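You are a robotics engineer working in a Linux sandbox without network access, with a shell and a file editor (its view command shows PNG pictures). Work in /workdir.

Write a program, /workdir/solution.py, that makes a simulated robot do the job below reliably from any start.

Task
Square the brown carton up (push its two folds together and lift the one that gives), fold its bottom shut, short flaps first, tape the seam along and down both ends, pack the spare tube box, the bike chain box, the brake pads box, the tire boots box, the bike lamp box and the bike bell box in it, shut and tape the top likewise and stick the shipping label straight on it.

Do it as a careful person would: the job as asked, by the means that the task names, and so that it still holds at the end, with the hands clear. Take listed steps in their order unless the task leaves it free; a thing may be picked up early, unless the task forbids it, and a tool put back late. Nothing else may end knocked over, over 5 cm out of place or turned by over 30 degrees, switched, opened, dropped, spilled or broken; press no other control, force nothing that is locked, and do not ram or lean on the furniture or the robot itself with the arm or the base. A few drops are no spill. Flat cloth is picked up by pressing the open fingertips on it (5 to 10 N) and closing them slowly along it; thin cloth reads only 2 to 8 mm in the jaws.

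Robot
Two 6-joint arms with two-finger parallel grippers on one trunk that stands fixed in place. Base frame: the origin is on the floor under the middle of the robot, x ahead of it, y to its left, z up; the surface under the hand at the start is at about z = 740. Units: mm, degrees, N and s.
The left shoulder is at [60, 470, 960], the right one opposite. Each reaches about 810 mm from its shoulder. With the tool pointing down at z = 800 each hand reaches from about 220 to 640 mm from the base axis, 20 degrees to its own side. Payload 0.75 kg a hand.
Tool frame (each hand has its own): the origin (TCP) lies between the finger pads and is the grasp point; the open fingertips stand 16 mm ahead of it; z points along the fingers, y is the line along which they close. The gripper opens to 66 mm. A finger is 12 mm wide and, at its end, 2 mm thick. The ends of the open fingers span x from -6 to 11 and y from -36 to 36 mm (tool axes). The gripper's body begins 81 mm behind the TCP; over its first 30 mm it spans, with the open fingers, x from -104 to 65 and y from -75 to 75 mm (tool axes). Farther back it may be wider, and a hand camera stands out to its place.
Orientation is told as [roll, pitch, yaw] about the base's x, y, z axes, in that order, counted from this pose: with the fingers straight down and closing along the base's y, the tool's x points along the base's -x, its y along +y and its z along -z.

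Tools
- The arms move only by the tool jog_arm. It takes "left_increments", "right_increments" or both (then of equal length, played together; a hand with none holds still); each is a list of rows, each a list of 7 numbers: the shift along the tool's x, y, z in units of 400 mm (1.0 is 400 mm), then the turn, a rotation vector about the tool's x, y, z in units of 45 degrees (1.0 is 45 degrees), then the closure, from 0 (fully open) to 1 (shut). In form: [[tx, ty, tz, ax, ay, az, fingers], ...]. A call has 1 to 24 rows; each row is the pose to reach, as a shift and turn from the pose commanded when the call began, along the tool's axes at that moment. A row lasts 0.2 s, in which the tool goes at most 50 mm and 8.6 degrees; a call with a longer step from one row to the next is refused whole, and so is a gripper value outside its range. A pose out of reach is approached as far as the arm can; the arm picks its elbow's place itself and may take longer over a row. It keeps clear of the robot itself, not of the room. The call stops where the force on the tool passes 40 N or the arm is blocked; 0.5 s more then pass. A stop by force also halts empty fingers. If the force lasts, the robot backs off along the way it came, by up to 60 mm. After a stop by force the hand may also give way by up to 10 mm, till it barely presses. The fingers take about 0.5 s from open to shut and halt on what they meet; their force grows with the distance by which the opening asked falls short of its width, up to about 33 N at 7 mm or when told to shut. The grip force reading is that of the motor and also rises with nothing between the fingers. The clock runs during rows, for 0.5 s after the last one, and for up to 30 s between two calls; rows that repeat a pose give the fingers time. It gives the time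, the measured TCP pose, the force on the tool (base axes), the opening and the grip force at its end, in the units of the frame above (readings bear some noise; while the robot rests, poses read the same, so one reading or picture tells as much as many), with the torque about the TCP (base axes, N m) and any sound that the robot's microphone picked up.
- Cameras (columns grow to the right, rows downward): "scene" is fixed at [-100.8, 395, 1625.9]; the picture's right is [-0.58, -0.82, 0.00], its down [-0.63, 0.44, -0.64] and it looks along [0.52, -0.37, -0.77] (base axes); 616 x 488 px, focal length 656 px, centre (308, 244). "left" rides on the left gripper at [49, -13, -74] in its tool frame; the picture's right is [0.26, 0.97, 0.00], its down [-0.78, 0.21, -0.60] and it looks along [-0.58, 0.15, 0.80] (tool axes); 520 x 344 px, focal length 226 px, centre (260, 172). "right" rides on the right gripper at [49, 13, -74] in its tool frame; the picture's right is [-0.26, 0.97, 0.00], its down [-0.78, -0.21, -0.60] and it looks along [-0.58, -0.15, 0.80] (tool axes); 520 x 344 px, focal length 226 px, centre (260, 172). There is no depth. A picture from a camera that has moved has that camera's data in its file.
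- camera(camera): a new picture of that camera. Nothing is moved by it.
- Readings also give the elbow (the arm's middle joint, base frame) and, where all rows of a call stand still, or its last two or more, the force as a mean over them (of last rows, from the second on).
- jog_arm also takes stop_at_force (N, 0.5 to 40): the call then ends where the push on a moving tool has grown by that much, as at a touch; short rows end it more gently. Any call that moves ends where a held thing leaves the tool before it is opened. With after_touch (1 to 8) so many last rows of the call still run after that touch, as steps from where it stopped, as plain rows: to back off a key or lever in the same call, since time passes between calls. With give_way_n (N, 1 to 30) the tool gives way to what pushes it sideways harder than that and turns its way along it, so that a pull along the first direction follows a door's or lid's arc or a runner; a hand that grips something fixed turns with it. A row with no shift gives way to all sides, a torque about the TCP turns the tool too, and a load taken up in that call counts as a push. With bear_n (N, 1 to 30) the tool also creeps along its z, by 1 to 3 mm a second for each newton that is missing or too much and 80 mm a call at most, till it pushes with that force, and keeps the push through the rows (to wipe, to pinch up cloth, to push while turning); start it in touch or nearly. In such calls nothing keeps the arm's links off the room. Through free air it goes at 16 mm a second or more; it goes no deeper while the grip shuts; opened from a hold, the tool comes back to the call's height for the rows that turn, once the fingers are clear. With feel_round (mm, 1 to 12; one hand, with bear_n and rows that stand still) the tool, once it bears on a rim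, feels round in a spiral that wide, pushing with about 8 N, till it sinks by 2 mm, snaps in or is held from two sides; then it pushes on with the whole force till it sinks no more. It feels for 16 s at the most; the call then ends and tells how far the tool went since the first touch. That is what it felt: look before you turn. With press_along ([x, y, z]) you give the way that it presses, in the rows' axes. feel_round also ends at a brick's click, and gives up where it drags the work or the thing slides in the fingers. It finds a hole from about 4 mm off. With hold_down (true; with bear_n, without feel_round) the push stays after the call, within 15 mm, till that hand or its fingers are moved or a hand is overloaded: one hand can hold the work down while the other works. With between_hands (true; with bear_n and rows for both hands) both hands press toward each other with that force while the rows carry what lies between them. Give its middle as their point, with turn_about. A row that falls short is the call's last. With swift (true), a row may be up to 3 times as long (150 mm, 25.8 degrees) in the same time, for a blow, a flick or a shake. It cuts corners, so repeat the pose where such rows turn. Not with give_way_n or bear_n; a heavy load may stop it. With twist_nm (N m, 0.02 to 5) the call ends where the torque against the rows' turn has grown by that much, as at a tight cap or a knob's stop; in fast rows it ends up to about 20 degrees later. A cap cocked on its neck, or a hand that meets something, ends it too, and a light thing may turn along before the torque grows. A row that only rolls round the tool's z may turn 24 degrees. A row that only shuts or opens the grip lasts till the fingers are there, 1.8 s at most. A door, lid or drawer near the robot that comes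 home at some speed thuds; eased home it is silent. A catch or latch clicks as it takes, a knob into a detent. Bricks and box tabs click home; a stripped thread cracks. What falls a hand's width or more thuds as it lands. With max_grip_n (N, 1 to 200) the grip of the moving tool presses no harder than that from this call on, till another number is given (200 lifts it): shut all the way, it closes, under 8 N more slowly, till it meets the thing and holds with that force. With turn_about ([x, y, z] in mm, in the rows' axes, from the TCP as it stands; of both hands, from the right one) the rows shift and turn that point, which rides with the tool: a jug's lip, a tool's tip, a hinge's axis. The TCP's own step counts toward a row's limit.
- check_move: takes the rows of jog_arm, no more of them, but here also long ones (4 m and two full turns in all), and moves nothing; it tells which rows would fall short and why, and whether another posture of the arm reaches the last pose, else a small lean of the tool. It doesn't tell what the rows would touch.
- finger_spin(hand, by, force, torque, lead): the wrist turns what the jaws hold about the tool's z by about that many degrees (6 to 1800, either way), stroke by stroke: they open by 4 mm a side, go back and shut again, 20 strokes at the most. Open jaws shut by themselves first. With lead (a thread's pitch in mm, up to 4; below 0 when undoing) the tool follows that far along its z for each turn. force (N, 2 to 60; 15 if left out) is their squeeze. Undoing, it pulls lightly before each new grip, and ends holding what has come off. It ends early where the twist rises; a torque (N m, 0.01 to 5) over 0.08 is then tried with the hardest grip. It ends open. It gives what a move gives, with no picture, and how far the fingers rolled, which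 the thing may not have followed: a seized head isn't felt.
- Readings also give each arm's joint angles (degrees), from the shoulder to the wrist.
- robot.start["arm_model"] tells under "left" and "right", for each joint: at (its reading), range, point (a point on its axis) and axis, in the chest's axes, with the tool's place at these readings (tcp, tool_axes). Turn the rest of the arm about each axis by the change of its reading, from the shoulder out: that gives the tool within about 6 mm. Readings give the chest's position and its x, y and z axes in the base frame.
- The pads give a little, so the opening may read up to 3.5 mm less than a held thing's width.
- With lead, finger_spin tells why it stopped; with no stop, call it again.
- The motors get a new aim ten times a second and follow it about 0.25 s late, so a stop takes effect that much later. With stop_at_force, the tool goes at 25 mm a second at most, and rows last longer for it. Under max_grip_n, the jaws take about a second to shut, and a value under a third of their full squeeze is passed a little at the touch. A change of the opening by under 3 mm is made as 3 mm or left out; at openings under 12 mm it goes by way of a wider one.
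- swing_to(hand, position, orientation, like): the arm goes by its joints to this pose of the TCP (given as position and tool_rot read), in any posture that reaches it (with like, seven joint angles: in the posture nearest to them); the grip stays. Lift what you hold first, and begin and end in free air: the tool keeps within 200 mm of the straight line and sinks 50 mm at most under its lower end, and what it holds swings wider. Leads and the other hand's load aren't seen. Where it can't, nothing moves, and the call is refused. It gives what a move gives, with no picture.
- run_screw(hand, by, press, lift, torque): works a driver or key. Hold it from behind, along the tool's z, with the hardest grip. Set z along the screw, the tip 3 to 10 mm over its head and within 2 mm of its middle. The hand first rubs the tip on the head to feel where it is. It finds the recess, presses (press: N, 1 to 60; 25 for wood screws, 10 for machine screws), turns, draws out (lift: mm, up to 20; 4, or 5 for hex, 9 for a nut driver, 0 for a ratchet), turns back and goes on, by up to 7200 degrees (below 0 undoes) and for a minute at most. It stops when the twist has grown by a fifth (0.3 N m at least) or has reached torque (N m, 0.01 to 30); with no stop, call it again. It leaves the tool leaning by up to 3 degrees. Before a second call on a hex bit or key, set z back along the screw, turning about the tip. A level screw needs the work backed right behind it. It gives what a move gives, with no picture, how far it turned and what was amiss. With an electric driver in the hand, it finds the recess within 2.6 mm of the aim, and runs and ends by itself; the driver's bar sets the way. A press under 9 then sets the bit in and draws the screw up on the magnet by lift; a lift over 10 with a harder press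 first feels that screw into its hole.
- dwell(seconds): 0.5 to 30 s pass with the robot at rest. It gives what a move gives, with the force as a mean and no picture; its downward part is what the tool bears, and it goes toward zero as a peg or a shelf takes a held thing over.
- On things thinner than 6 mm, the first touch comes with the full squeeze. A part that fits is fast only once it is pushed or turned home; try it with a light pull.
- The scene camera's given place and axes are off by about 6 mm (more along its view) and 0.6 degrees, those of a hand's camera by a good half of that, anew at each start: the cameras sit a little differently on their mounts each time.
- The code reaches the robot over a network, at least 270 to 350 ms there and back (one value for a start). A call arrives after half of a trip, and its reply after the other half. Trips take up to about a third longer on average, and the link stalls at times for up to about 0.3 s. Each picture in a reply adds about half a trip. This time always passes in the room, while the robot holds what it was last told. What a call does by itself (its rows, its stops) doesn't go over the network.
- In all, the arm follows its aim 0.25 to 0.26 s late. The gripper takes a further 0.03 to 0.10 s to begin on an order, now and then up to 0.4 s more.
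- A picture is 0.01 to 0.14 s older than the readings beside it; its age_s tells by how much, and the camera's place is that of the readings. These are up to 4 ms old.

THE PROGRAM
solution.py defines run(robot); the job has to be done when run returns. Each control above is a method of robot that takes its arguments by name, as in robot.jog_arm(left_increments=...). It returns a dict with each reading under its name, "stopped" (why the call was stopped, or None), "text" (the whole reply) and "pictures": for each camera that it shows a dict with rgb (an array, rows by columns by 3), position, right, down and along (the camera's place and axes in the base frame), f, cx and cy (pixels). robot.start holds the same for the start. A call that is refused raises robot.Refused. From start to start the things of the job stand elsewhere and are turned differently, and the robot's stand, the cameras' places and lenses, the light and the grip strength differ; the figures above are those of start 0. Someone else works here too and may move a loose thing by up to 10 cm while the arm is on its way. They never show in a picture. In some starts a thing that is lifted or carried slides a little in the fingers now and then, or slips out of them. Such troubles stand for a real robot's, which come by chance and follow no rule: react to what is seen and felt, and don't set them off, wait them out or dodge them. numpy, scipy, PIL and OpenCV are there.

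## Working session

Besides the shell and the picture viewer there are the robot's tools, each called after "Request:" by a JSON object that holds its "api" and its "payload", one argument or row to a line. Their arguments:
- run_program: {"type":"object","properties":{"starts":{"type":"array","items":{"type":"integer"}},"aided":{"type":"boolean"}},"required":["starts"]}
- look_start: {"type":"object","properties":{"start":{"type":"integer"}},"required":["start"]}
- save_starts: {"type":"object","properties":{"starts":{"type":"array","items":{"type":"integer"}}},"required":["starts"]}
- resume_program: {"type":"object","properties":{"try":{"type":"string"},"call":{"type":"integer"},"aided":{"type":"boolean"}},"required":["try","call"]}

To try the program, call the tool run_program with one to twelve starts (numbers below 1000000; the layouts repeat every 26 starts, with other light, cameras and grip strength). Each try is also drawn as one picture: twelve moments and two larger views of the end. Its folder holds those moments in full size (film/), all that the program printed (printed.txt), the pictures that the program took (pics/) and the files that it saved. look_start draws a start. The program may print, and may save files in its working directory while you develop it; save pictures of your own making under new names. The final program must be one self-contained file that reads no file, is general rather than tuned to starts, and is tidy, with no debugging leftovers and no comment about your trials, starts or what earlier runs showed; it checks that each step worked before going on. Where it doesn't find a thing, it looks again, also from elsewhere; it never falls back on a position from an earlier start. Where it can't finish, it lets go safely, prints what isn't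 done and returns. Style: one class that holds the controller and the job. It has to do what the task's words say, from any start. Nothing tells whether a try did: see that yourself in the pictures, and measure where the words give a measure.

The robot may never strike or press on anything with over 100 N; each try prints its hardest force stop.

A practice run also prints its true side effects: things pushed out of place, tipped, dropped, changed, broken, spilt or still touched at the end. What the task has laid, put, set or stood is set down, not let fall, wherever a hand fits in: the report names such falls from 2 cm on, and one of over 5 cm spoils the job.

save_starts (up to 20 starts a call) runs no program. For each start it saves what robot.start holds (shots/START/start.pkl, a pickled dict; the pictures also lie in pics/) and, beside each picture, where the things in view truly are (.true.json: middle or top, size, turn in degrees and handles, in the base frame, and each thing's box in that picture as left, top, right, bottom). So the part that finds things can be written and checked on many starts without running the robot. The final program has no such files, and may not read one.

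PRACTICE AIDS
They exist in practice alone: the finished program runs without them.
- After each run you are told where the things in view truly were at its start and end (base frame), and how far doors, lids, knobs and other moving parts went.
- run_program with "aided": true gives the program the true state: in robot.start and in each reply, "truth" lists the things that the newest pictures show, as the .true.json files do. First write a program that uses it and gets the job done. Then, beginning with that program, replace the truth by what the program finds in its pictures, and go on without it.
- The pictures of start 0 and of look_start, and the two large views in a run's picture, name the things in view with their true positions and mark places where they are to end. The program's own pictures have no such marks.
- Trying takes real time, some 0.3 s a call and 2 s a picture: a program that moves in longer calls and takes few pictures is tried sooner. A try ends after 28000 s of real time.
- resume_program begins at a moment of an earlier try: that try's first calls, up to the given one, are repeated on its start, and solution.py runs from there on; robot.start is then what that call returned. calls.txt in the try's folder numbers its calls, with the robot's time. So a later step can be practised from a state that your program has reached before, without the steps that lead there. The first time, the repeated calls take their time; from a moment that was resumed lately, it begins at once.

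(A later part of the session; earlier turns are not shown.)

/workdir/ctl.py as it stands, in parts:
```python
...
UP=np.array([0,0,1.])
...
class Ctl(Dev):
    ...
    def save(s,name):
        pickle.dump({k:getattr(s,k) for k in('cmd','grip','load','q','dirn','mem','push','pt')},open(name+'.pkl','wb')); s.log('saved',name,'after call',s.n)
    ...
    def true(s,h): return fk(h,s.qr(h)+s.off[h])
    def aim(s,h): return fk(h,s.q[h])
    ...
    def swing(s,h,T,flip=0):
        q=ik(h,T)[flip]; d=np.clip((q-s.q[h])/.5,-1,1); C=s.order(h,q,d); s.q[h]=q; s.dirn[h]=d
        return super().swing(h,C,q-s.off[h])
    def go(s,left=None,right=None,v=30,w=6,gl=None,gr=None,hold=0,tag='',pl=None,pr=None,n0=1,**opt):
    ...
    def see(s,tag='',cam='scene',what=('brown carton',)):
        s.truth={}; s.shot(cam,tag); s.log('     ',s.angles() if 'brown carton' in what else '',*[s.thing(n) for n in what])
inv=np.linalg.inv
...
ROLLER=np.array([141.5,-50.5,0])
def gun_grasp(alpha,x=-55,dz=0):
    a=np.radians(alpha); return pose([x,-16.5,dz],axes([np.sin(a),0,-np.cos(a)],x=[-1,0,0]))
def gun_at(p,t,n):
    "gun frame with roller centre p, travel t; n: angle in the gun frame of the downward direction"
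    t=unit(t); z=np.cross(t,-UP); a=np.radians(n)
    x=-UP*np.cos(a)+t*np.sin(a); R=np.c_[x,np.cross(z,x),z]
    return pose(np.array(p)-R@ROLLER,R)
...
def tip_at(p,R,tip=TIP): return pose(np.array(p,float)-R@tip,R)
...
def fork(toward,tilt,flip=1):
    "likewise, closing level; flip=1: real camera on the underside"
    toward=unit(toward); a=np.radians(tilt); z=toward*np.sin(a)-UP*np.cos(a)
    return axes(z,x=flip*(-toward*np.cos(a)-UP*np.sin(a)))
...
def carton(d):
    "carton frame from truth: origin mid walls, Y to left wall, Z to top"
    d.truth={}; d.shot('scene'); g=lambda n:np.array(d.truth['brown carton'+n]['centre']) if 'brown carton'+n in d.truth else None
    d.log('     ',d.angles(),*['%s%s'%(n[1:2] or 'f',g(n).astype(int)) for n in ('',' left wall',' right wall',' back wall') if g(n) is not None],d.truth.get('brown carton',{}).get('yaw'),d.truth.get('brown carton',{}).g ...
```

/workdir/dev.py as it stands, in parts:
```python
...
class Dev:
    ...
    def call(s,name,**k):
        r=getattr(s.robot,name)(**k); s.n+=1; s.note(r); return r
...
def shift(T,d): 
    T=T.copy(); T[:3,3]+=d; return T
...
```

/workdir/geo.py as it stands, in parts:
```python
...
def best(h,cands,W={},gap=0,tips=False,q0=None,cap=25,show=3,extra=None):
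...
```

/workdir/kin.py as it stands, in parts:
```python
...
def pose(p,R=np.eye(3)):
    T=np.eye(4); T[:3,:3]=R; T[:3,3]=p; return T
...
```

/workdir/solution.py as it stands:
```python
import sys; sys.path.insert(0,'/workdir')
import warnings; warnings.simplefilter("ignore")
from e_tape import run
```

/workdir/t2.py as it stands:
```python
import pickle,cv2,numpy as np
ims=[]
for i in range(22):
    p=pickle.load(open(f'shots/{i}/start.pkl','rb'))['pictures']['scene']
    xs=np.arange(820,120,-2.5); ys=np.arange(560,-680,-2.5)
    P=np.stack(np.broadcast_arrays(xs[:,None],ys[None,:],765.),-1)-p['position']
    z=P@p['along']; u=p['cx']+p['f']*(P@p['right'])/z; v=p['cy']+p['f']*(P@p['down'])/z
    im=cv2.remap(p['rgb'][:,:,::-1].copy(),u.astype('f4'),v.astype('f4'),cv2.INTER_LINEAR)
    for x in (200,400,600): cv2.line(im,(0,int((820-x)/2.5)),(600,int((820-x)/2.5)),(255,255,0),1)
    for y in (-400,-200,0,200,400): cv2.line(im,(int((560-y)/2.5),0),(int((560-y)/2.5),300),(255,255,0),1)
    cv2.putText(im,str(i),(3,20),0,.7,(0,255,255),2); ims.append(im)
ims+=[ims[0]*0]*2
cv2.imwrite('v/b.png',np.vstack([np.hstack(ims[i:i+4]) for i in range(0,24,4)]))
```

View /workdir/v/b.png

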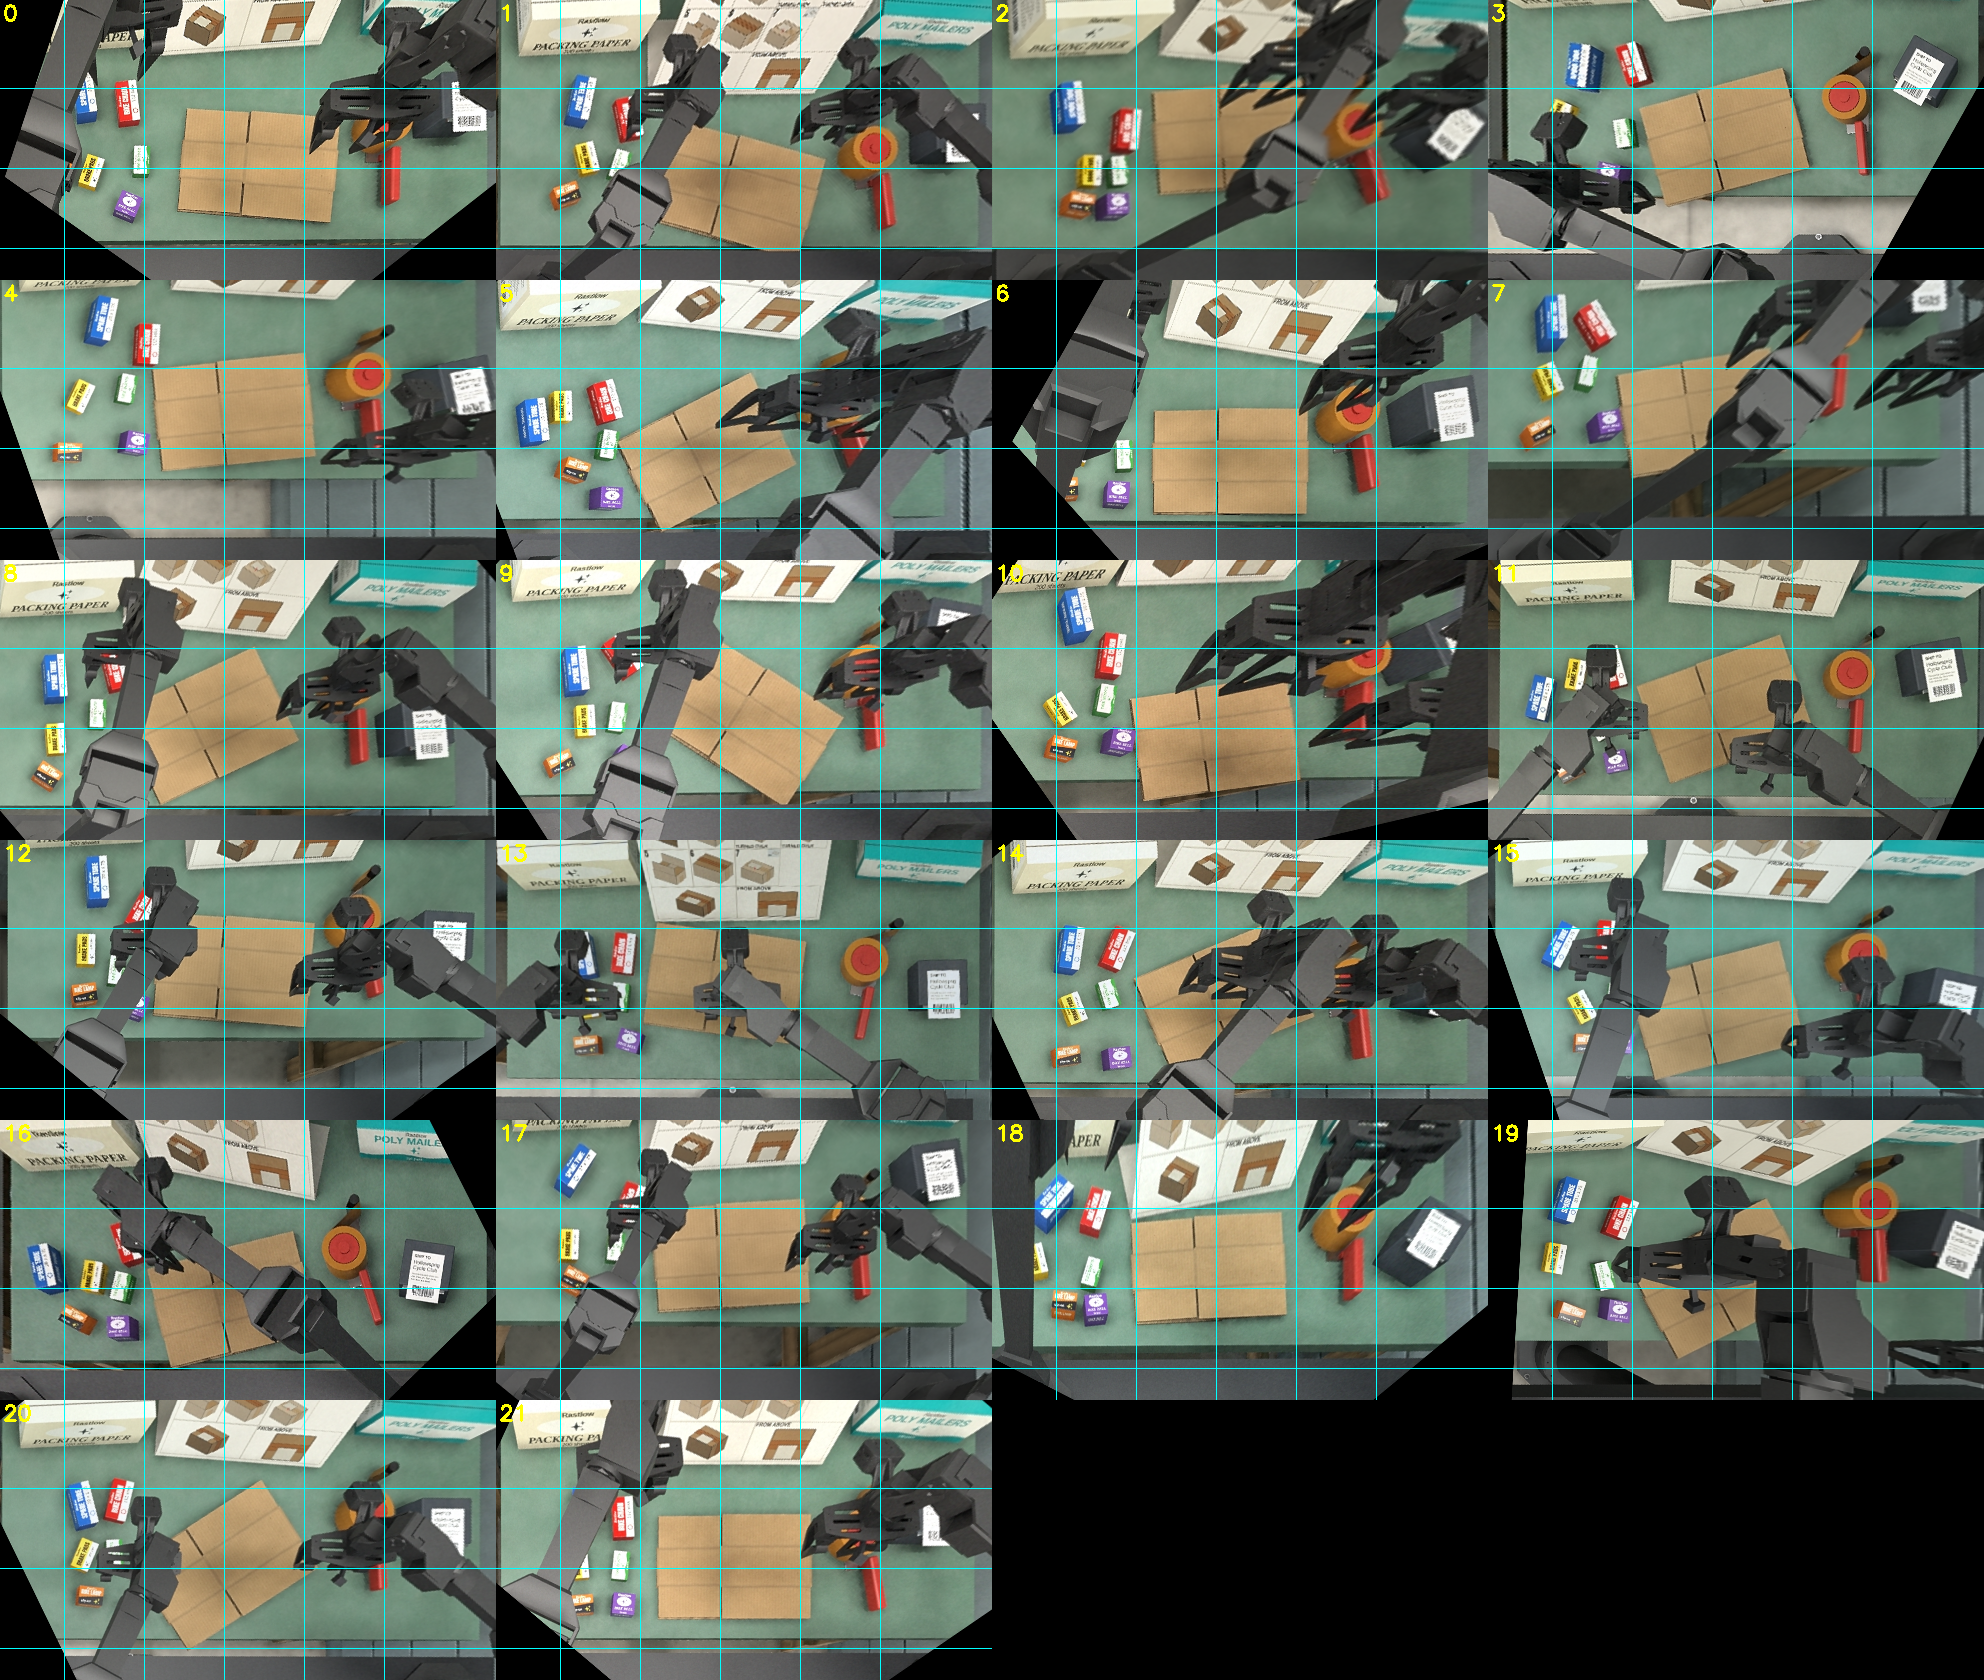

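```bash
cd /workdir
cat > e_tape.py <<'E'
from geo import *
S=pose([397,-31,923],rz(87.5)); t=S[:3,1]; GN=('red tape gun',)
H=gun_grasp(40,-50,-2)
def g(y,z,n): return gun_at((S@[0,y,z,1])[:3],t,n)@H
def L0(y,dz,tilt=35): return tip_at((S@[0,y,dz+3,1])[:3],fork(-t,tilt,1))
def L(dz,y=-10): return tip_at((S@[60,y,dz+4,1])[:3],fork(-S[:3,0],60,-1))
def run(robot):
    d=Ctl(robot,state='/workdir/runs/035_start21/long.pkl')
    d.go(left=shift(d.aim('left'),[0,40,30]),right=shift(d.aim('right'),[0,-100,30]),gl=0)
    d.swing('right',pose([330,-400,1050],DOWN))
    G=pose([439,-351,769],rz(10)); H0=gun_grasp(37,-50,-2)
    for k in range(3):
        d.load['right']=None
        d.go(right=shift(G@H0,[-10,0,70]),gr=0.2); d.go(right=G@H0,v=15); d.go(gr=1,hold=5)
        d.load['right']=(0.3,(inv(H)@[10,0,0,1])[:3])
        d.go(right=shift(G@H0,[0,0,30]),v=10); d.log(d.r['right_finger_gap'],d.r['right_gripper_force'])
        if d.r['right_finger_gap']>15: break
    d.go(right=shift(G@H0,[0,0,250]),v=15)
    d.go(right=shift(g(-110,130,-40),[0,-100,0]),w=4); d.see('gun','scene',GN); d.log(d.true('right')[:3,3]); d.save('gun')
    d.swing('left',L0(90,80),best('left',{0:[L0(90,80),L0(90,0)]})[1]); d.go(left=L0(90,0),pl=-10*UP,v=8); d.save('held')
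    d.pt['right']=(inv(H)@np.r_[ROLLER,1])[:3]
    d.go(right=g(-100,40,-30)); d.go(right=g(-100,12,-30),v=5); d.go(pr=-4*UP,n0=2)
    d.go(right=g(-70,12,-30),v=1.5,pr=-4*UP+5*t,tag='slow');d.go(right=g(-20,12,-25),v=10,tag='fast'); d.go(pr=-4*UP,n0=2)
    d.go(left=shift(d.aim('left'),[-30,0,30]),pl=0,v=8); carton(d)
    d.go(left=shift(d.aim('left'),[0,200,0])); d.swing('left',shift(L(50),[0,60,0]),best('left',{0:[L(50),L(0)]})[1]); d.go(left=L(20)); d.go(left=L(0),pl=-15*UP,v=8); carton(d); d.save('mid')
    d.go(pr=-4*UP+5*t,n0=2); d.go(right=g(118,12,-22),v=6); carton(d); d.save('edge')
    d.go(right=[g(118+12*np.sin(a),12*np.cos(a),-22) for a in np.radians([30,60,90])],pr=-2*t-5*UP,v=3); carton(d)
    d.go(right=g(130,-30,-22),v=4); carton(d); d.go(right=g(130,-60,-22),v=4); carton(d);d.save('down')
    d.go(right=g(160,-60,-22),pr=0,v=4); carton(d); d.go(right=g(180,0,-22),v=6); carton(d)
E
sed -i 's/from e_[a-z0-9]* import/from e_tape import/' solution.py
```

```text
(no output)
```

Request:
{"api": "resume_program", "payload": {
  "try": "runs/035_start21",
  "call": 127,
  "aided": true
}}

```text
start 21: the program crashed; ended at 296 s after 7 calls; force stops 0; side effects: bs gun is still touched; picture: runs/038_start21/film.png
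truly, at the start (base frame, mm): brown carton middle [405.0, 35.0, 742.0], turned -90.0 degrees; spare tube box middle [535.0, 345.0, 760.0], turned -4.0 degrees; brown carton inside top [360.0, 35.0, 823.0], turned -90.0 degrees; bike chain box middle [525.0, 240.0, 752.0], turned 3.0 degrees; brake pads box middle [410.0, 350.0, 751.0], turned 5.0 degrees; tire boots box middle [405.0, 245.0, 751.0], turned -6.0 degrees; bike lamp box middle [305.0, 345.0, 757.0], turned -86.0 degrees; bike bell box middle [305.0, 240.0, 759.0], turned -95.0 degrees; shipping label middle [490.0, -500.0, 815.0], turned -90.0 degrees; brown carton back bottom flap middle [314.0, -125.0, 751.0], turned to 0.0 degrees (shut 90.0, open 0.0); brown carton back wall middle [405.0, -125.0, 751.0], turned to 178.0 degrees (shut 90.0, open 0.0); brown carton front bottom flap middle [314.0, 35.0, 742.0], turned to 0.0 degrees (shut 90.0, open 0.0); brown carton left bottom flap middle [318.0, 70.0, 748.0], turned to 0.0 degrees (shut 90.0, open 0.0); brown carton back top flap middle [496.0, -125.0, 751.0], turned to 0.0 degrees (shut 90.0, open 0.0); brown carton left wall middle [405.0, 70.0, 748.0], turned to 2.0 degrees (shut 90.0, open 0.0); brown carton front top flap middle [496.0, 35.0, 742.0], turned to 0.0 degrees (shut 90.0, open 0.0)
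truly, at the end (base frame, mm): brown carton middle [391.0, -112.0, 871.0], turned -2.0 degrees; spare tube box middle [535.0, 345.0, 760.0], turned -4.0 degrees; bike chain box middle [525.0, 240.0, 752.0], turned 3.0 degrees; tire boots box middle [406.0, 246.0, 751.0], turned -5.0 degrees; bike lamp box middle [305.0, 345.0, 757.0], turned -86.0 degrees; bike bell box middle [305.0, 240.0, 759.0], turned -95.0 degrees; shipping label middle [490.0, -500.0, 815.0], turned -90.0 degrees; red tape gun middle [452.0, -349.0, 1008.0], turned 10.0 degrees; brown carton back bottom flap middle [402.0, 20.0, 948.0], turned to 50.4 degrees (shut 90.0, open 0.0); brown carton back wall middle [403.0, 51.0, 871.0], turned to 92.4 degrees (shut 90.0, open 0.0); brown carton right bottom flap middle [474.0, -32.0, 911.0], turned to 99.6 degrees (shut 90.0, open 0.0); brown carton front bottom flap middle [392.0, -81.0, 948.0], turned to 50.7 degrees (shut 90.0, open 0.0); brown carton left bottom flap middle [320.0, -30.0, 911.0], turned to 100.1 degrees (shut 90.0, open 0.0); brown carton right wall middle [514.0, -35.0, 871.0], turned to 87.6 degrees (shut 90.0, open 0.0); brown carton left wall middle [280.0, -26.0, 871.0], turned to 87.6 degrees (shut 90.0, open 0.0); brown carton back top flap middle [403.0, 50.0, 780.0], turned to 1.0 degrees (shut 90.0, open 0.0)
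truly, parts that move: brown carton back bottom flap turns from 90 (shut) to 0 (open) degrees: 0 at the start, 0 to 50.4 on the way, 50.4 at the end; brown carton back wall turns from 90 (shut) to 0 (open) degrees: 178 at the start, 92.4 to 178 on the way, 92.4 at the end; brown carton front bottom flap turns from 90 (shut) to 0 (open) degrees: 0 at the start, 0 to 50.7 on the way, 50.7 at the end; brown carton left bottom flap turns from 90 (shut) to 0 (open) degrees: 0 at the start, 0 to 100.1 on the way, 100.1 at the end; brown carton back top flap turns from 90 (shut) to 0 (open) degrees: 0 at the start, 0 to 1 on the way, 1 at the end; brown carton left wall turns from 90 (shut) to 0 (open) degrees: 2 at the start, 2 to 87.6 on the way, 87.6 at the end; brown carton front top flap turns from 90 (shut) to 0 (open) degrees: 0 at the start, 0 to 0.6 on the way, 0.6 at the end; brown carton right bottom flap turns from 90 (shut) to 0 (open) degrees: 99.6 at the start, 99.6 to 99.6 on the way, 99.6 at the end
Traceback (most recent call last):
  File "/workdir/e_tape.py", line 19, in run
    d.go(right=shift(g(-110,130,-40),[0,-100,0]),w=4); d.see('gun','scene',GN); d.log(d.true('right')[:3,3]); d.save('gun')
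    ~~~~^^^^^^^^^^^^^^^^^^^^^^^^^^^^^^^^^^^^^^^^^^^^^
  File "/workdir/ctl.py", line 69, in go
    n=s.solve(h,T,q); d=np.clip(d+(n-q)/.25,-1,1); q=n; out.append((s.order(h,q,d,old[h]+(s.push[h]-old[h])*min(1,(i+1)/len(rows[h]))),q,d))
  File "/workdir/ctl.py", line 35, in solve
    if margin(q-s.off[h])<1: raise ValueError('limit %s %s %s'%(h,T[:3,3],q))
                             ^^^^^^^^^^^^^^^^^^^^^^^^^^^^^^^^^^^^^^^^^^^^^^^^
ValueError: limit right [ 395.2 -339.4 1047.3] [  21.3  -20.3  119.8  179.9  -46.4 -156.9]
```

```bash
cd /workdir && ./last.sh 5 0.7 200,60,560,400 | tail -n 44
```

```text
runs/038_start21
#1    l p[ 401 86 1043] e[ 0 -1 -1] F[10 -6 1] | r p[ 394 -206 1044] e[0 1 1] F[10 4 1]
#2 t283.4 swing  
     r p[ 325 -400 1035] e[-1  0  1] F[5 2 1]
#3   {'right hand out of reach, appro': "row 8 (row 8: the arm can't take that pose from this posture; short by 16.0 mm and 3.0 deg"} r p[ 384 -375 835] e[-4 0 14] F[1 1 1]
#4    r p[ 389 -377 765] e[-9 -2 13] F[-4 -2 5]
#5    r p[ 391 -377 765] e[-8 -2 13] F[-2 -2 5]
#6    r p[ 389 -377 793] e[-9 -2 12] F[ 4 4 -11]
21.7 32.5
#7    r p[ 404 -374 1014] e[ 6 1 13] F[ 2 1 -11]
  File "/workdir/e_tape.py", line 19, in run
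    d.go(right=shift(g(-110,130,-40),[0,-100,0]),w=4); d.see('gun','scene',GN); d.log(d.true('right')[:3,3]); d.save('gun')
    ~~~~^^^^^^^^^^^^^^^^^^^^^^^^^^^^^^^^^^^^^^^^^^^^^
  File "/workdir/ctl.py", line 69, in go
    n=s.solve(h,T,q); d=np.clip(d+(n-q)/.25,-1,1); q=n; out.append((s.order(h,q,d,old[h]+(s.push[h]-old[h])*min(1,(i+1)/len(rows[h]))),q,d))
```

View /workdir/v/a.png

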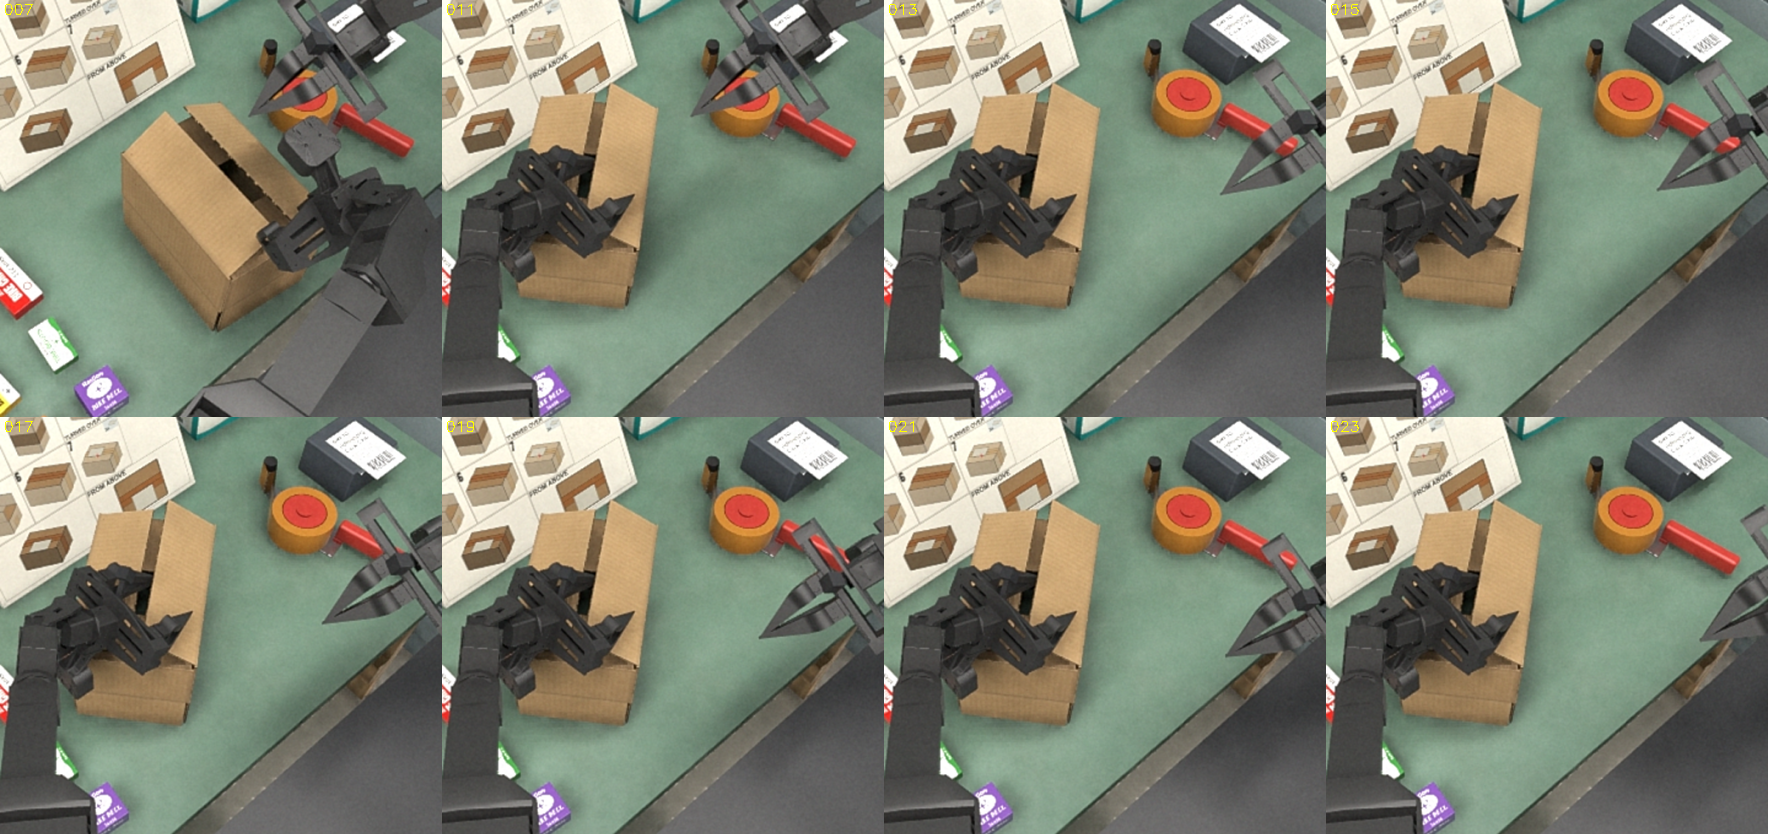

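```bash
cd /workdir && cat > e_gun.py <<'E'
from geo import *
GN=('red tape gun',)
def run(robot):
    d=Ctl(robot,state='/workdir/runs/035_start21/long.pkl')
    d.go(left=shift(d.aim('left'),[0,40,30]),right=shift(d.aim('right'),[0,-100,30]),gl=0)
    d.swing('right',pose([330,-400,1000],DOWN))
    G=pose([439,-351,769],rz(10))
    for al,x,dz in ((8,-42,-9),(8,-42,-2),(15,-36,-9)):
        H0=gun_grasp(al,x,dz); d.load['right']=None
        d.go(right=shift(G@H0,[-10,0,70]),gr=0.3); d.go(right=G@H0,v=15); d.go(gr=1,hold=5)
        d.load['right']=(0.3,(inv(H0)@[10,0,0,1])[:3])
        d.go(right=shift(G@H0,[0,0,50]),v=6); d.log(d.r['right_finger_gap'],d.r['right_gripper_force']); d.see('gun','right',GN)
        d.call('dwell',seconds=10); d.log(d.r['right_mean force'],d.r['right_ft_torque']); d.see('gun','right',GN)
        d.load['right']=None; d.go(right=G@H0,v=6); d.go(gr=.3,hold=3); d.go(right=shift(G@H0,[-10,0,70])); d.see('','right',GN)
        g=d.truth.get(GN[0])
        if g: G=pose([*g['centre'][:2],769],rz(g['yaw']))
E
sed -i 's/from e_[a-z0-9]* import/from e_gun import/' solution.py
```

```text
(no output)
```

Request:
{"api": "resume_program", "payload": {
  "try": "runs/035_start21",
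  "call": 127,
  "aided": true
}}

```text
start 21: the program ran to its end; ended at 365 s after 35 calls; force stops 0; side effects: none; picture: runs/039_start21/film.png
truly, at the start (base frame, mm): brown carton middle [405.0, 35.0, 742.0], turned -90.0 degrees; spare tube box middle [535.0, 345.0, 760.0], turned -4.0 degrees; brown carton inside top [360.0, 35.0, 823.0], turned -90.0 degrees; bike chain box middle [525.0, 240.0, 752.0], turned 3.0 degrees; brake pads box middle [410.0, 350.0, 751.0], turned 5.0 degrees; tire boots box middle [405.0, 245.0, 751.0], turned -6.0 degrees; bike lamp box middle [305.0, 345.0, 757.0], turned -86.0 degrees; bike bell box middle [305.0, 240.0, 759.0], turned -95.0 degrees; shipping label middle [490.0, -500.0, 815.0], turned -90.0 degrees; brown carton back bottom flap middle [314.0, -125.0, 751.0], turned to 0.0 degrees (shut 90.0, open 0.0); brown carton back wall middle [405.0, -125.0, 751.0], turned to 178.0 degrees (shut 90.0, open 0.0); brown carton front bottom flap middle [314.0, 35.0, 742.0], turned to 0.0 degrees (shut 90.0, open 0.0); brown carton left bottom flap middle [318.0, 70.0, 748.0], turned to 0.0 degrees (shut 90.0, open 0.0); brown carton back top flap middle [496.0, -125.0, 751.0], turned to 0.0 degrees (shut 90.0, open 0.0); brown carton left wall middle [405.0, 70.0, 748.0], turned to 2.0 degrees (shut 90.0, open 0.0); brown carton front top flap middle [496.0, 35.0, 742.0], turned to 0.0 degrees (shut 90.0, open 0.0)
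truly, at the end (base frame, mm): brown carton middle [391.0, -112.0, 871.0], turned -2.0 degrees; spare tube box middle [535.0, 345.0, 760.0], turned -4.0 degrees; bike chain box middle [525.0, 240.0, 752.0], turned 3.0 degrees; tire boots box middle [406.0, 246.0, 751.0], turned -5.0 degrees; bike lamp box middle [305.0, 345.0, 757.0], turned -86.0 degrees; bike bell box middle [305.0, 240.0, 759.0], turned -95.0 degrees; shipping label middle [490.0, -500.0, 815.0], turned -90.0 degrees; red tape gun middle [441.0, -354.0, 769.0], turned 10.0 degrees; brown carton back bottom flap middle [402.0, 20.0, 948.0], turned to 50.4 degrees (shut 90.0, open 0.0); label feeder middle [516.0, -500.0, 777.0], turned -90.0 degrees; brown carton back wall middle [403.0, 51.0, 871.0], turned to 92.4 degrees (shut 90.0, open 0.0); brown carton right bottom flap middle [474.0, -32.0, 911.0], turned to 99.6 degrees (shut 90.0, open 0.0); brown carton front bottom flap middle [392.0, -81.0, 948.0], turned to 50.7 degrees (shut 90.0, open 0.0); brown carton left bottom flap middle [320.0, -30.0, 911.0], turned to 100.1 degrees (shut 90.0, open 0.0); brown carton left wall middle [280.0, -26.0, 871.0], turned to 87.6 degrees (shut 90.0, open 0.0); brown carton front top flap middle [391.0, -112.0, 780.0], turned to 0.6 degrees (shut 90.0, open 0.0)
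truly, parts that move: brown carton back bottom flap turns from 90 (shut) to 0 (open) degrees: 0 at the start, 0 to 50.4 on the way, 50.4 at the end; brown carton back wall turns from 90 (shut) to 0 (open) degrees: 178 at the start, 92.4 to 178 on the way, 92.4 at the end; brown carton front bottom flap turns from 90 (shut) to 0 (open) degrees: 0 at the start, 0 to 50.7 on the way, 50.7 at the end; brown carton left bottom flap turns from 90 (shut) to 0 (open) degrees: 0 at the start, 0 to 100.1 on the way, 100.1 at the end; brown carton back top flap turns from 90 (shut) to 0 (open) degrees: 0 at the start, 0 to 1 on the way, 1 at the end; brown carton left wall turns from 90 (shut) to 0 (open) degrees: 2 at the start, 2 to 87.6 on the way, 87.6 at the end; brown carton front top flap turns from 90 (shut) to 0 (open) degrees: 0 at the start, 0 to 0.6 on the way, 0.6 at the end; brown carton right bottom flap turns from 90 (shut) to 0 (open) degrees: 99.6 at the start, 99.6 to 99.6 on the way, 99.6 at the end
```

```bash
cd /workdir && ./last.sh 3 0.7 | tail -n 40
```

```text
runs/039_start21
#1    l p[ 401 86 1043] e[ 0 -1 -1] F[10 -6 1] | r p[ 394 -206 1044] e[0 1 1] F[10 4 1]
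#2 t283.4 swing  
     r p[ 326 -400  986] e[0 0 2] F[7 2 1]
#3    r p[ 386 -375 814] e[-3 0 0] F[-1 0 3]
#4    r p[ 398 -374 745] e[-1 1 1] F[-6 -2 4]
#5    r p[ 399 -374 744] e[0 1 0] F[-4 -1 3]
#6    r p[ 398 -375 793] e[0 0 0] F[ 0 1 -11]
22.0 32.6
       ([441.0, -350.0, 807.0], 10.0, 16, [738.0, 876.0], [[356.0, -384.0, 832.0]])
[-0.32, 0.29, -10.97] [-0.11, -0.15, 0.09]
       ([441.0, -350.0, 807.0], 10.0, 16, [738.0, 877.0], [[356.0, -384.0, 833.0]])
#10    r p[ 398 -377 744] e[ 0 -2 1] F[0 0 7]
#11    r p[ 399 -376 744] e[ 0 -1 1] F[2 1 0]
#12    r p[ 388 -374 813] e[-1 0 0] F[ 4 2 -5]
       ([438.0, -352.0, 769.0], 10.0, 0, [740.0, 798.0], [[349.0, -385.0, 769.0]])
#14    r p[ 385 -375 819] e[-3 1 -1] F[ 1 1 -6]
#15    r p[ 397 -375 750] e[-1 1 -1] F[-6 -1 4]
#16    r p[ 398 -375 749] e[ 0 0 -2] F[-5 -2 4]
#17    r p[ 396 -376 799] e[-1 0 -2] F[ 0 -1 -10]
22.0 32.9
       ([440.0, -351.0, 807.0], 10.0, 16, [738.0, 877.0], [[354.0, -384.0, 833.0]])
[0.0, 0.41, -11.28] [-0.1, -0.1, 0.05]
       ([440.0, -351.0, 807.0], 10.0, 16, [738.0, 877.0], [[354.0, -384.0, 833.0]])
#21    r p[ 398 -377 749] e[ 0 -1 -1] F[1 0 4]
#22    r p[ 398 -377 749] e[ 0 -1 -1] F[ 3 0 -1]
#23    r p[ 386 -376 819] e[-2 0 -1] F[-2 -2 -6]
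       ([438.0, -353.0, 769.0], 10.0, 0, [740.0, 798.0], [[349.0, -386.0, 769.0]])
#25    r p[ 396 -377 814] e[ 1 -1 0] F[ 8 3 -3]
#26    r p[ 406 -375 744] e[0 0 0] F[-8 -2 10]
#27    r p[ 407 -374 744] e[1 1 0] F[-8 -3 9]
#28    r p[ 403 -377 792] e[-3 -1 -2] F[ 0 0 -12]
21.7 33.4
       ([440.0, -353.0, 813.0], 10.0, 7, [765.0, 861.0], [[352.0, -386.0, 824.0]])
[-0.19, -0.07, -12.46] [-0.08, -0.01, 0.12]
       ([440.0, -353.0, 812.0], 10.0, 8, [761.0, 863.0], [[352.0, -386.0, 825.0]])
#32    r p[ 405 -377 744] e[ 0 -2 0] F[1 0 8]
#33    r p[ 405 -377 744] e[-1 -2 0] F[ 2 1 -1]
#34    r p[ 394 -377 813] e[-1 -1 0] F[ 3 0 -6]
       ([441.0, -354.0, 769.0], 10.0, 0, [740.0, 798.0], [[351.0, -387.0, 769.0]])
```

```bash
cd /workdir
sed -i 's/H0=gun_grasp(37,-50,-2)/H0=gun_grasp(15,-50,-2)/; s/d.go(right=shift(G@H0,\[0,0,30\]),v=10)/d.go(right=shift(G@H0,[10,0,110]),v=10)/' e_tape.py; sed -i 's/from e_[a-z0-9]* import/from e_tape import/' solution.py; rm v/a.png
```

```text
(no output)
```

Request:
{"api": "resume_program", "payload": {
  "try": "runs/035_start21",
  "call": 127,
  "aided": true
}}

```text
start 21: the program ran to its end; ended at 355 s after 38 calls; force stops 0; side effects: bs gun is still touched; picture: runs/040_start21/film.png
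truly, at the start (base frame, mm): brown carton middle [405.0, 35.0, 742.0], turned -90.0 degrees; spare tube box middle [535.0, 345.0, 760.0], turned -4.0 degrees; brown carton inside top [360.0, 35.0, 823.0], turned -90.0 degrees; bike chain box middle [525.0, 240.0, 752.0], turned 3.0 degrees; brake pads box middle [410.0, 350.0, 751.0], turned 5.0 degrees; tire boots box middle [405.0, 245.0, 751.0], turned -6.0 degrees; bike lamp box middle [305.0, 345.0, 757.0], turned -86.0 degrees; bike bell box middle [305.0, 240.0, 759.0], turned -95.0 degrees; shipping label middle [490.0, -500.0, 815.0], turned -90.0 degrees; brown carton back bottom flap middle [314.0, -125.0, 751.0], turned to 0.0 degrees (shut 90.0, open 0.0); brown carton back wall middle [405.0, -125.0, 751.0], turned to 178.0 degrees (shut 90.0, open 0.0); brown carton front bottom flap middle [314.0, 35.0, 742.0], turned to 0.0 degrees (shut 90.0, open 0.0); brown carton left bottom flap middle [318.0, 70.0, 748.0], turned to 0.0 degrees (shut 90.0, open 0.0); brown carton back top flap middle [496.0, -125.0, 751.0], turned to 0.0 degrees (shut 90.0, open 0.0); brown carton left wall middle [405.0, 70.0, 748.0], turned to 2.0 degrees (shut 90.0, open 0.0); brown carton front top flap middle [496.0, 35.0, 742.0], turned to 0.0 degrees (shut 90.0, open 0.0)
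truly, at the end (base frame, mm): brown carton middle [367.0, -134.0, 871.0], turned -5.0 degrees; spare tube box middle [535.0, 345.0, 760.0], turned -4.0 degrees; brown carton inside top [373.0, -53.0, 916.0], turned -5.0 degrees; bike chain box middle [525.0, 240.0, 752.0], turned 3.0 degrees; brake pads box middle [410.0, 350.0, 751.0], turned 5.0 degrees; tire boots box middle [406.0, 246.0, 751.0], turned -5.0 degrees; bike bell box middle [305.0, 240.0, 759.0], turned -95.0 degrees; shipping label middle [490.0, -500.0, 815.0], turned -90.0 degrees; brown carton back wall middle [387.0, 28.0, 871.0], turned to 92.4 degrees (shut 90.0, open 0.0); brown carton back bottom flap middle [383.0, -12.0, 922.0], turned to 90.5 degrees (shut 90.0, open 0.0); red tape gun middle [209.0, -32.0, 1070.0], turned -26.0 degrees; brown carton right bottom flap middle [453.0, -58.0, 911.0], turned to 99.6 degrees (shut 90.0, open 0.0); brown carton back top flap middle [387.0, 31.0, 780.0], turned to -3.4 degrees (shut 90.0, open 0.0); brown carton left bottom flap middle [300.0, -48.0, 910.0], turned to 101.1 degrees (shut 90.0, open 0.0); brown carton front bottom flap middle [370.0, -94.0, 921.0], turned to 90.6 degrees (shut 90.0, open 0.0); brown carton left wall middle [260.0, -43.0, 871.0], turned to 87.6 degrees (shut 90.0, open 0.0)
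truly, parts that move: brown carton back bottom flap turns from 90 (shut) to 0 (open) degrees: 0 at the start, 0 to 90.5 on the way, 90.5 at the end; brown carton back wall turns from 90 (shut) to 0 (open) degrees: 178 at the start, 92.4 to 178 on the way, 92.4 at the end; brown carton front bottom flap turns from 90 (shut) to 0 (open) degrees: 0 at the start, 0 to 90.6 on the way, 90.6 at the end; brown carton left bottom flap turns from 90 (shut) to 0 (open) degrees: 0 at the start, 0 to 103.6 on the way, 101.1 at the end; brown carton back top flap turns from 90 (shut) to 0 (open) degrees: 0 at the start, -14.9 to 1.8 on the way, -3.4 at the end; brown carton left wall turns from 90 (shut) to 0 (open) degrees: 2 at the start, 2 to 87.6 on the way, 87.6 at the end; brown carton front top flap turns from 90 (shut) to 0 (open) degrees: 0 at the start, 0 to 0.6 on the way, 0.6 at the end; brown carton right bottom flap turns from 90 (shut) to 0 (open) degrees: 99.6 at the start, 99.6 to 99.6 on the way, 99.6 at the end
```

```bash
cd /workdir && ./last.sh 5 0.7 200,60,560,400 | tail -n 40
```

```text
#7    r p[ 392 -376 1001] e[-1 0 0] F[ 5 1 -7]
#8    r p[ 414 -133 1195] e[ 1 1 -4] F[ -7 -4 -10]
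#9    r p[ 416 -115 1213] e[ 0 0 -3] F[ -6 -6 -10]
       ([457.0, -134.0, 1189.0], -3.0, 90, [1030.0, 1347.0], [[386.0, -130.0, 1251.0]])
[ 410.5 -129.1 1218.9]
saved gun after call 10
#11 t306.0 swing  
     l p[ 307  -27 1006] e[0 0 0] F[-3 14 -4]
#12    l p[306 -27 926] e[-1 0 0] F[ 0 -6 17]
saved held after call 12
#13    r p[ 434 -15 1135] e[-1 1 -5] F[-8 -9 -9]
#14    r p[ 435 -14 1115] e[0 2 3] F[2 3 4]
#15   {'heard': 'rip'} r p[ 434 -13 1114] e[0 3 2] F[2 3 8]
#16 slow  {'heard': 'rip, rip'} r p[ 391 -5 1115] e[-14 9 3] F[7 9 6]
#17 fast  {'heard': 'rip'} r p[ 356 -5 1120] e[-14 8 4] F[7 7 4]
#18    r p[ 365 -11 1119] e[-5 2 2] F[6 8 6]
#19   {'heard': 'rip'} l p[276 -27 955] e[-1 0 -1] F[ 1 -5 -4]
      kbf=90 kw=92 fbf=90 lbf=100 ltf=0 lw=87 f[ 391 -111  871] l[280 -25 871] b[403  52 871] -2.0 90
#21    l p[278 172 956] e[ 1 -1 0] F[ 2 -8 0]
#22 t329.7 swing  
     l p[410  88 975] e[ 1  0 -1] F[-7  4  0]
#23    l p[408 28 947] e[-2 0 0] F[-6 6 2]
#24    l p[409 26 929] e[-1 -2 2] F[ 2 -1 21]
      kbf=90 ktf=1 kw=92 fbf=90 lbf=100 lw=87 rbf=99 f[ 391 -111  871] l[280 -25 871] b[403  52 871] -2.0 90
saved mid after call 25
#26   {'heard': 'rip'} r p[ 356 -6 1120] e[-14 7 3] F[5 6 5]
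#27   {'heard': 'rip, rip, rip'} r p[ 224 1 1109] e[-18 8 -10] F[ 4 11 -1]
      kbf=90 ktf=1 kw=92 fbf=90 lbf=100 lw=87 rbf=99 f[ 391 -111  871] l[280 -25 871] b[403  52 871] -2.0 90
saved edge after call 28
#29    r p[ 233 -7 1097] e[ 2 0 -10] F[ 4 10 -1]
      kbf=90 ktf=1 kw=92 fbf=90 lbf=100 lw=87 rbf=99 f[ 391 -111  871] l[280 -25 871] b[403  52 871] -2.0 90
#31   {'heard': 'snap, rip, snap'} r p[ 228 -1 1089] e[-3 5 12] F[-3 5 16]
      kbf=90 ktf=1 kw=92 fbf=90 lbf=100 lw=87 rbf=99 f[ 391 -111  871] l[280 -25 871] b[403  52 871] -2.0 90
#33    r p[ 219 3 1074] e[-11 10 27] F[-4 4 21]
      kbf=90 ktf=-14 kw=92 fbf=90 lbf=100 lw=87 rbf=99 f[ 391 -140  868] l[281 -54 868] b[405  23 869] -2.0 89
saved down after call 34
#35   {'heard': 'rip, snap'} r p[ 200 -2 1071] e[ 0 3 24] F[4 8 9]
      kbf=90 ktf=-9 kw=92 fbf=90 lbf=103 lw=87 rbf=99 f[ 385 -139  873] l[275 -53 869] b[398  24 876] -2.0 89
#37    r p[ 180 -5 1103] e[ 0 0 -4] F[ 1 1 -10]
      kbf=90 ktf=-3 kw=92 fbf=90 lbf=101 lw=87 rbf=99 f[ 367 -134  871] l[260 -43 871] b[387  28 871] -5.0 90
```

View /workdir/v/a.png

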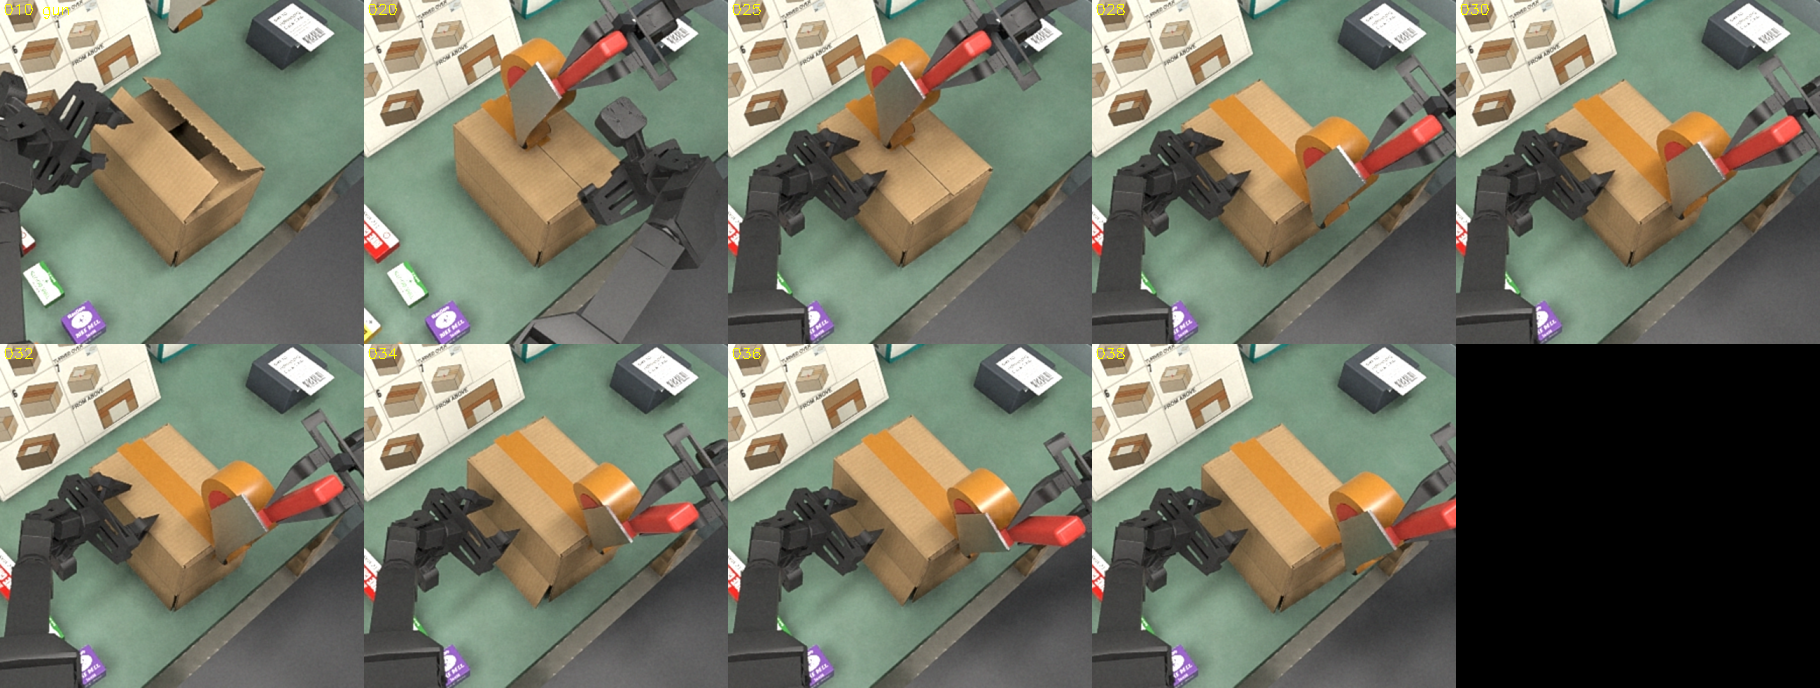

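```bash
cd /workdir
python3 - <<'E'
import json,glob,pickle,numpy as np
for i in (0,3,7,12,27,33):
    d=pickle.load(open(f'/workdir/shots/{i}/start.pkl','rb'))
    T={}
    for f in glob.glob(f'/workdir/shots/{i}/pics/*.true.json'):
        j=json.load(open(f))
        for x in (j if isinstance(j,list) else j['things']): T[x['name']]=x
    print(i,d['chest position'],d['chest axes'][0],T['brown carton']['foot_top_z'],T['brown carton']['size'],[T[n]['size'] for n in T if n.endswith('box')][:3])
print(d.keys()); print(d['arm_model']['left'])
E
```

```text
0 [0.0, 0.3, 960.2] [1.0, 0.0, 0.0] [740.0, 743.0] [230.0, 101.0, 4.0] [[105.0, 50.0, 40.0], [100.0, 52.0, 24.0], [75.0, 45.0, 22.0]]
3 [-0.1, -0.0, 960.0] [1.0, 0.0, 0.0] [740.0, 743.0] [230.0, 101.0, 4.0] [[105.0, 50.0, 40.0], [100.0, 52.0, 24.0], [75.0, 45.0, 22.0]]
7 [0.1, 0.0, 959.8] [1.0, -0.0002, 0.0] [740.0, 743.0] [230.0, 101.0, 4.0] [[105.0, 50.0, 40.0], [100.0, 52.0, 24.0], [75.0, 45.0, 22.0]]
12 [-0.1, 0.1, 960.1] [1.0, 0.0, 0.0] [740.0, 743.0] [230.0, 101.0, 4.0] [[105.0, 50.0, 40.0], [100.0, 52.0, 24.0], [75.0, 45.0, 22.0]]
27 [0.2, 0.1, 960.1] [1.0, -0.0002, 0.0] [740.0, 743.0] [230.0, 101.0, 4.0] [[105.0, 50.0, 40.0], [100.0, 52.0, 24.0], [75.0, 45.0, 22.0]]
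33 [0.1, 0.1, 959.9] [1.0, 0.0, 0.0] [740.0, 743.0] [230.0, 101.0, 4.0] [[105.0, 50.0, 40.0], [100.0, 52.0, 24.0], [75.0, 45.0, 22.0]]
dict_keys(['stopped', 'text', 't', 'left_position', 'left_tool_rot', 'left_wrist_force', 'left_ft_torque', 'left_finger_gap', 'left_gripper_force', 'left_joint angles', 'left_elbow', 'right_position', 'right_tool_rot', 'right_wrist_force', 'right_ft_torque', 'right_finger_gap', 'right_gripper_force', 'right_joint angles', 'right_elbow', 'chest position', 'chest axes', 'pictures', 'arm_model'])
{'at': [22.79, 10.79, 0.0, 90.97, -0.1, 79.32, 22.59], 'range': [[-175.0, 175.0], [-104.0, 70.0], [0.0, 0.0], [2.0, 178.0], [-175.0, 175.0], [-105.0, 126.0], [-175.0, 175.0]], 'point': [[60.0, 470.0, -48.1], [60.0, 470.0, 0.0], [60.0, 470.0, 0.0], [165.7, 425.6, 283.5], [346.2, 349.7, 242.8], [436.5, 311.8, 222.4], [434.7, 312.7, 117.6]], 'axis': [[0.0, 0.0, -1.0], [0.3874, 0.9219, 0.0], [0.0, 0.0, 0.0], [0.3874, 0.9219, 0.0], [-0.9025, 0.3793, 0.2039], [0.3877, 0.9218, 0.0018], [0.0167, -0.0089, 0.9998]], 'slides': [False, False, False, False, False, False, False], 'tcp': [433.2, 313.6, 22.7], 'tool_axes': [[-0.9999, 0.003, 0.0159], [0.0032, 1.0, 0.0089], [-0.0159, 0.0089, -0.9998]]}
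```

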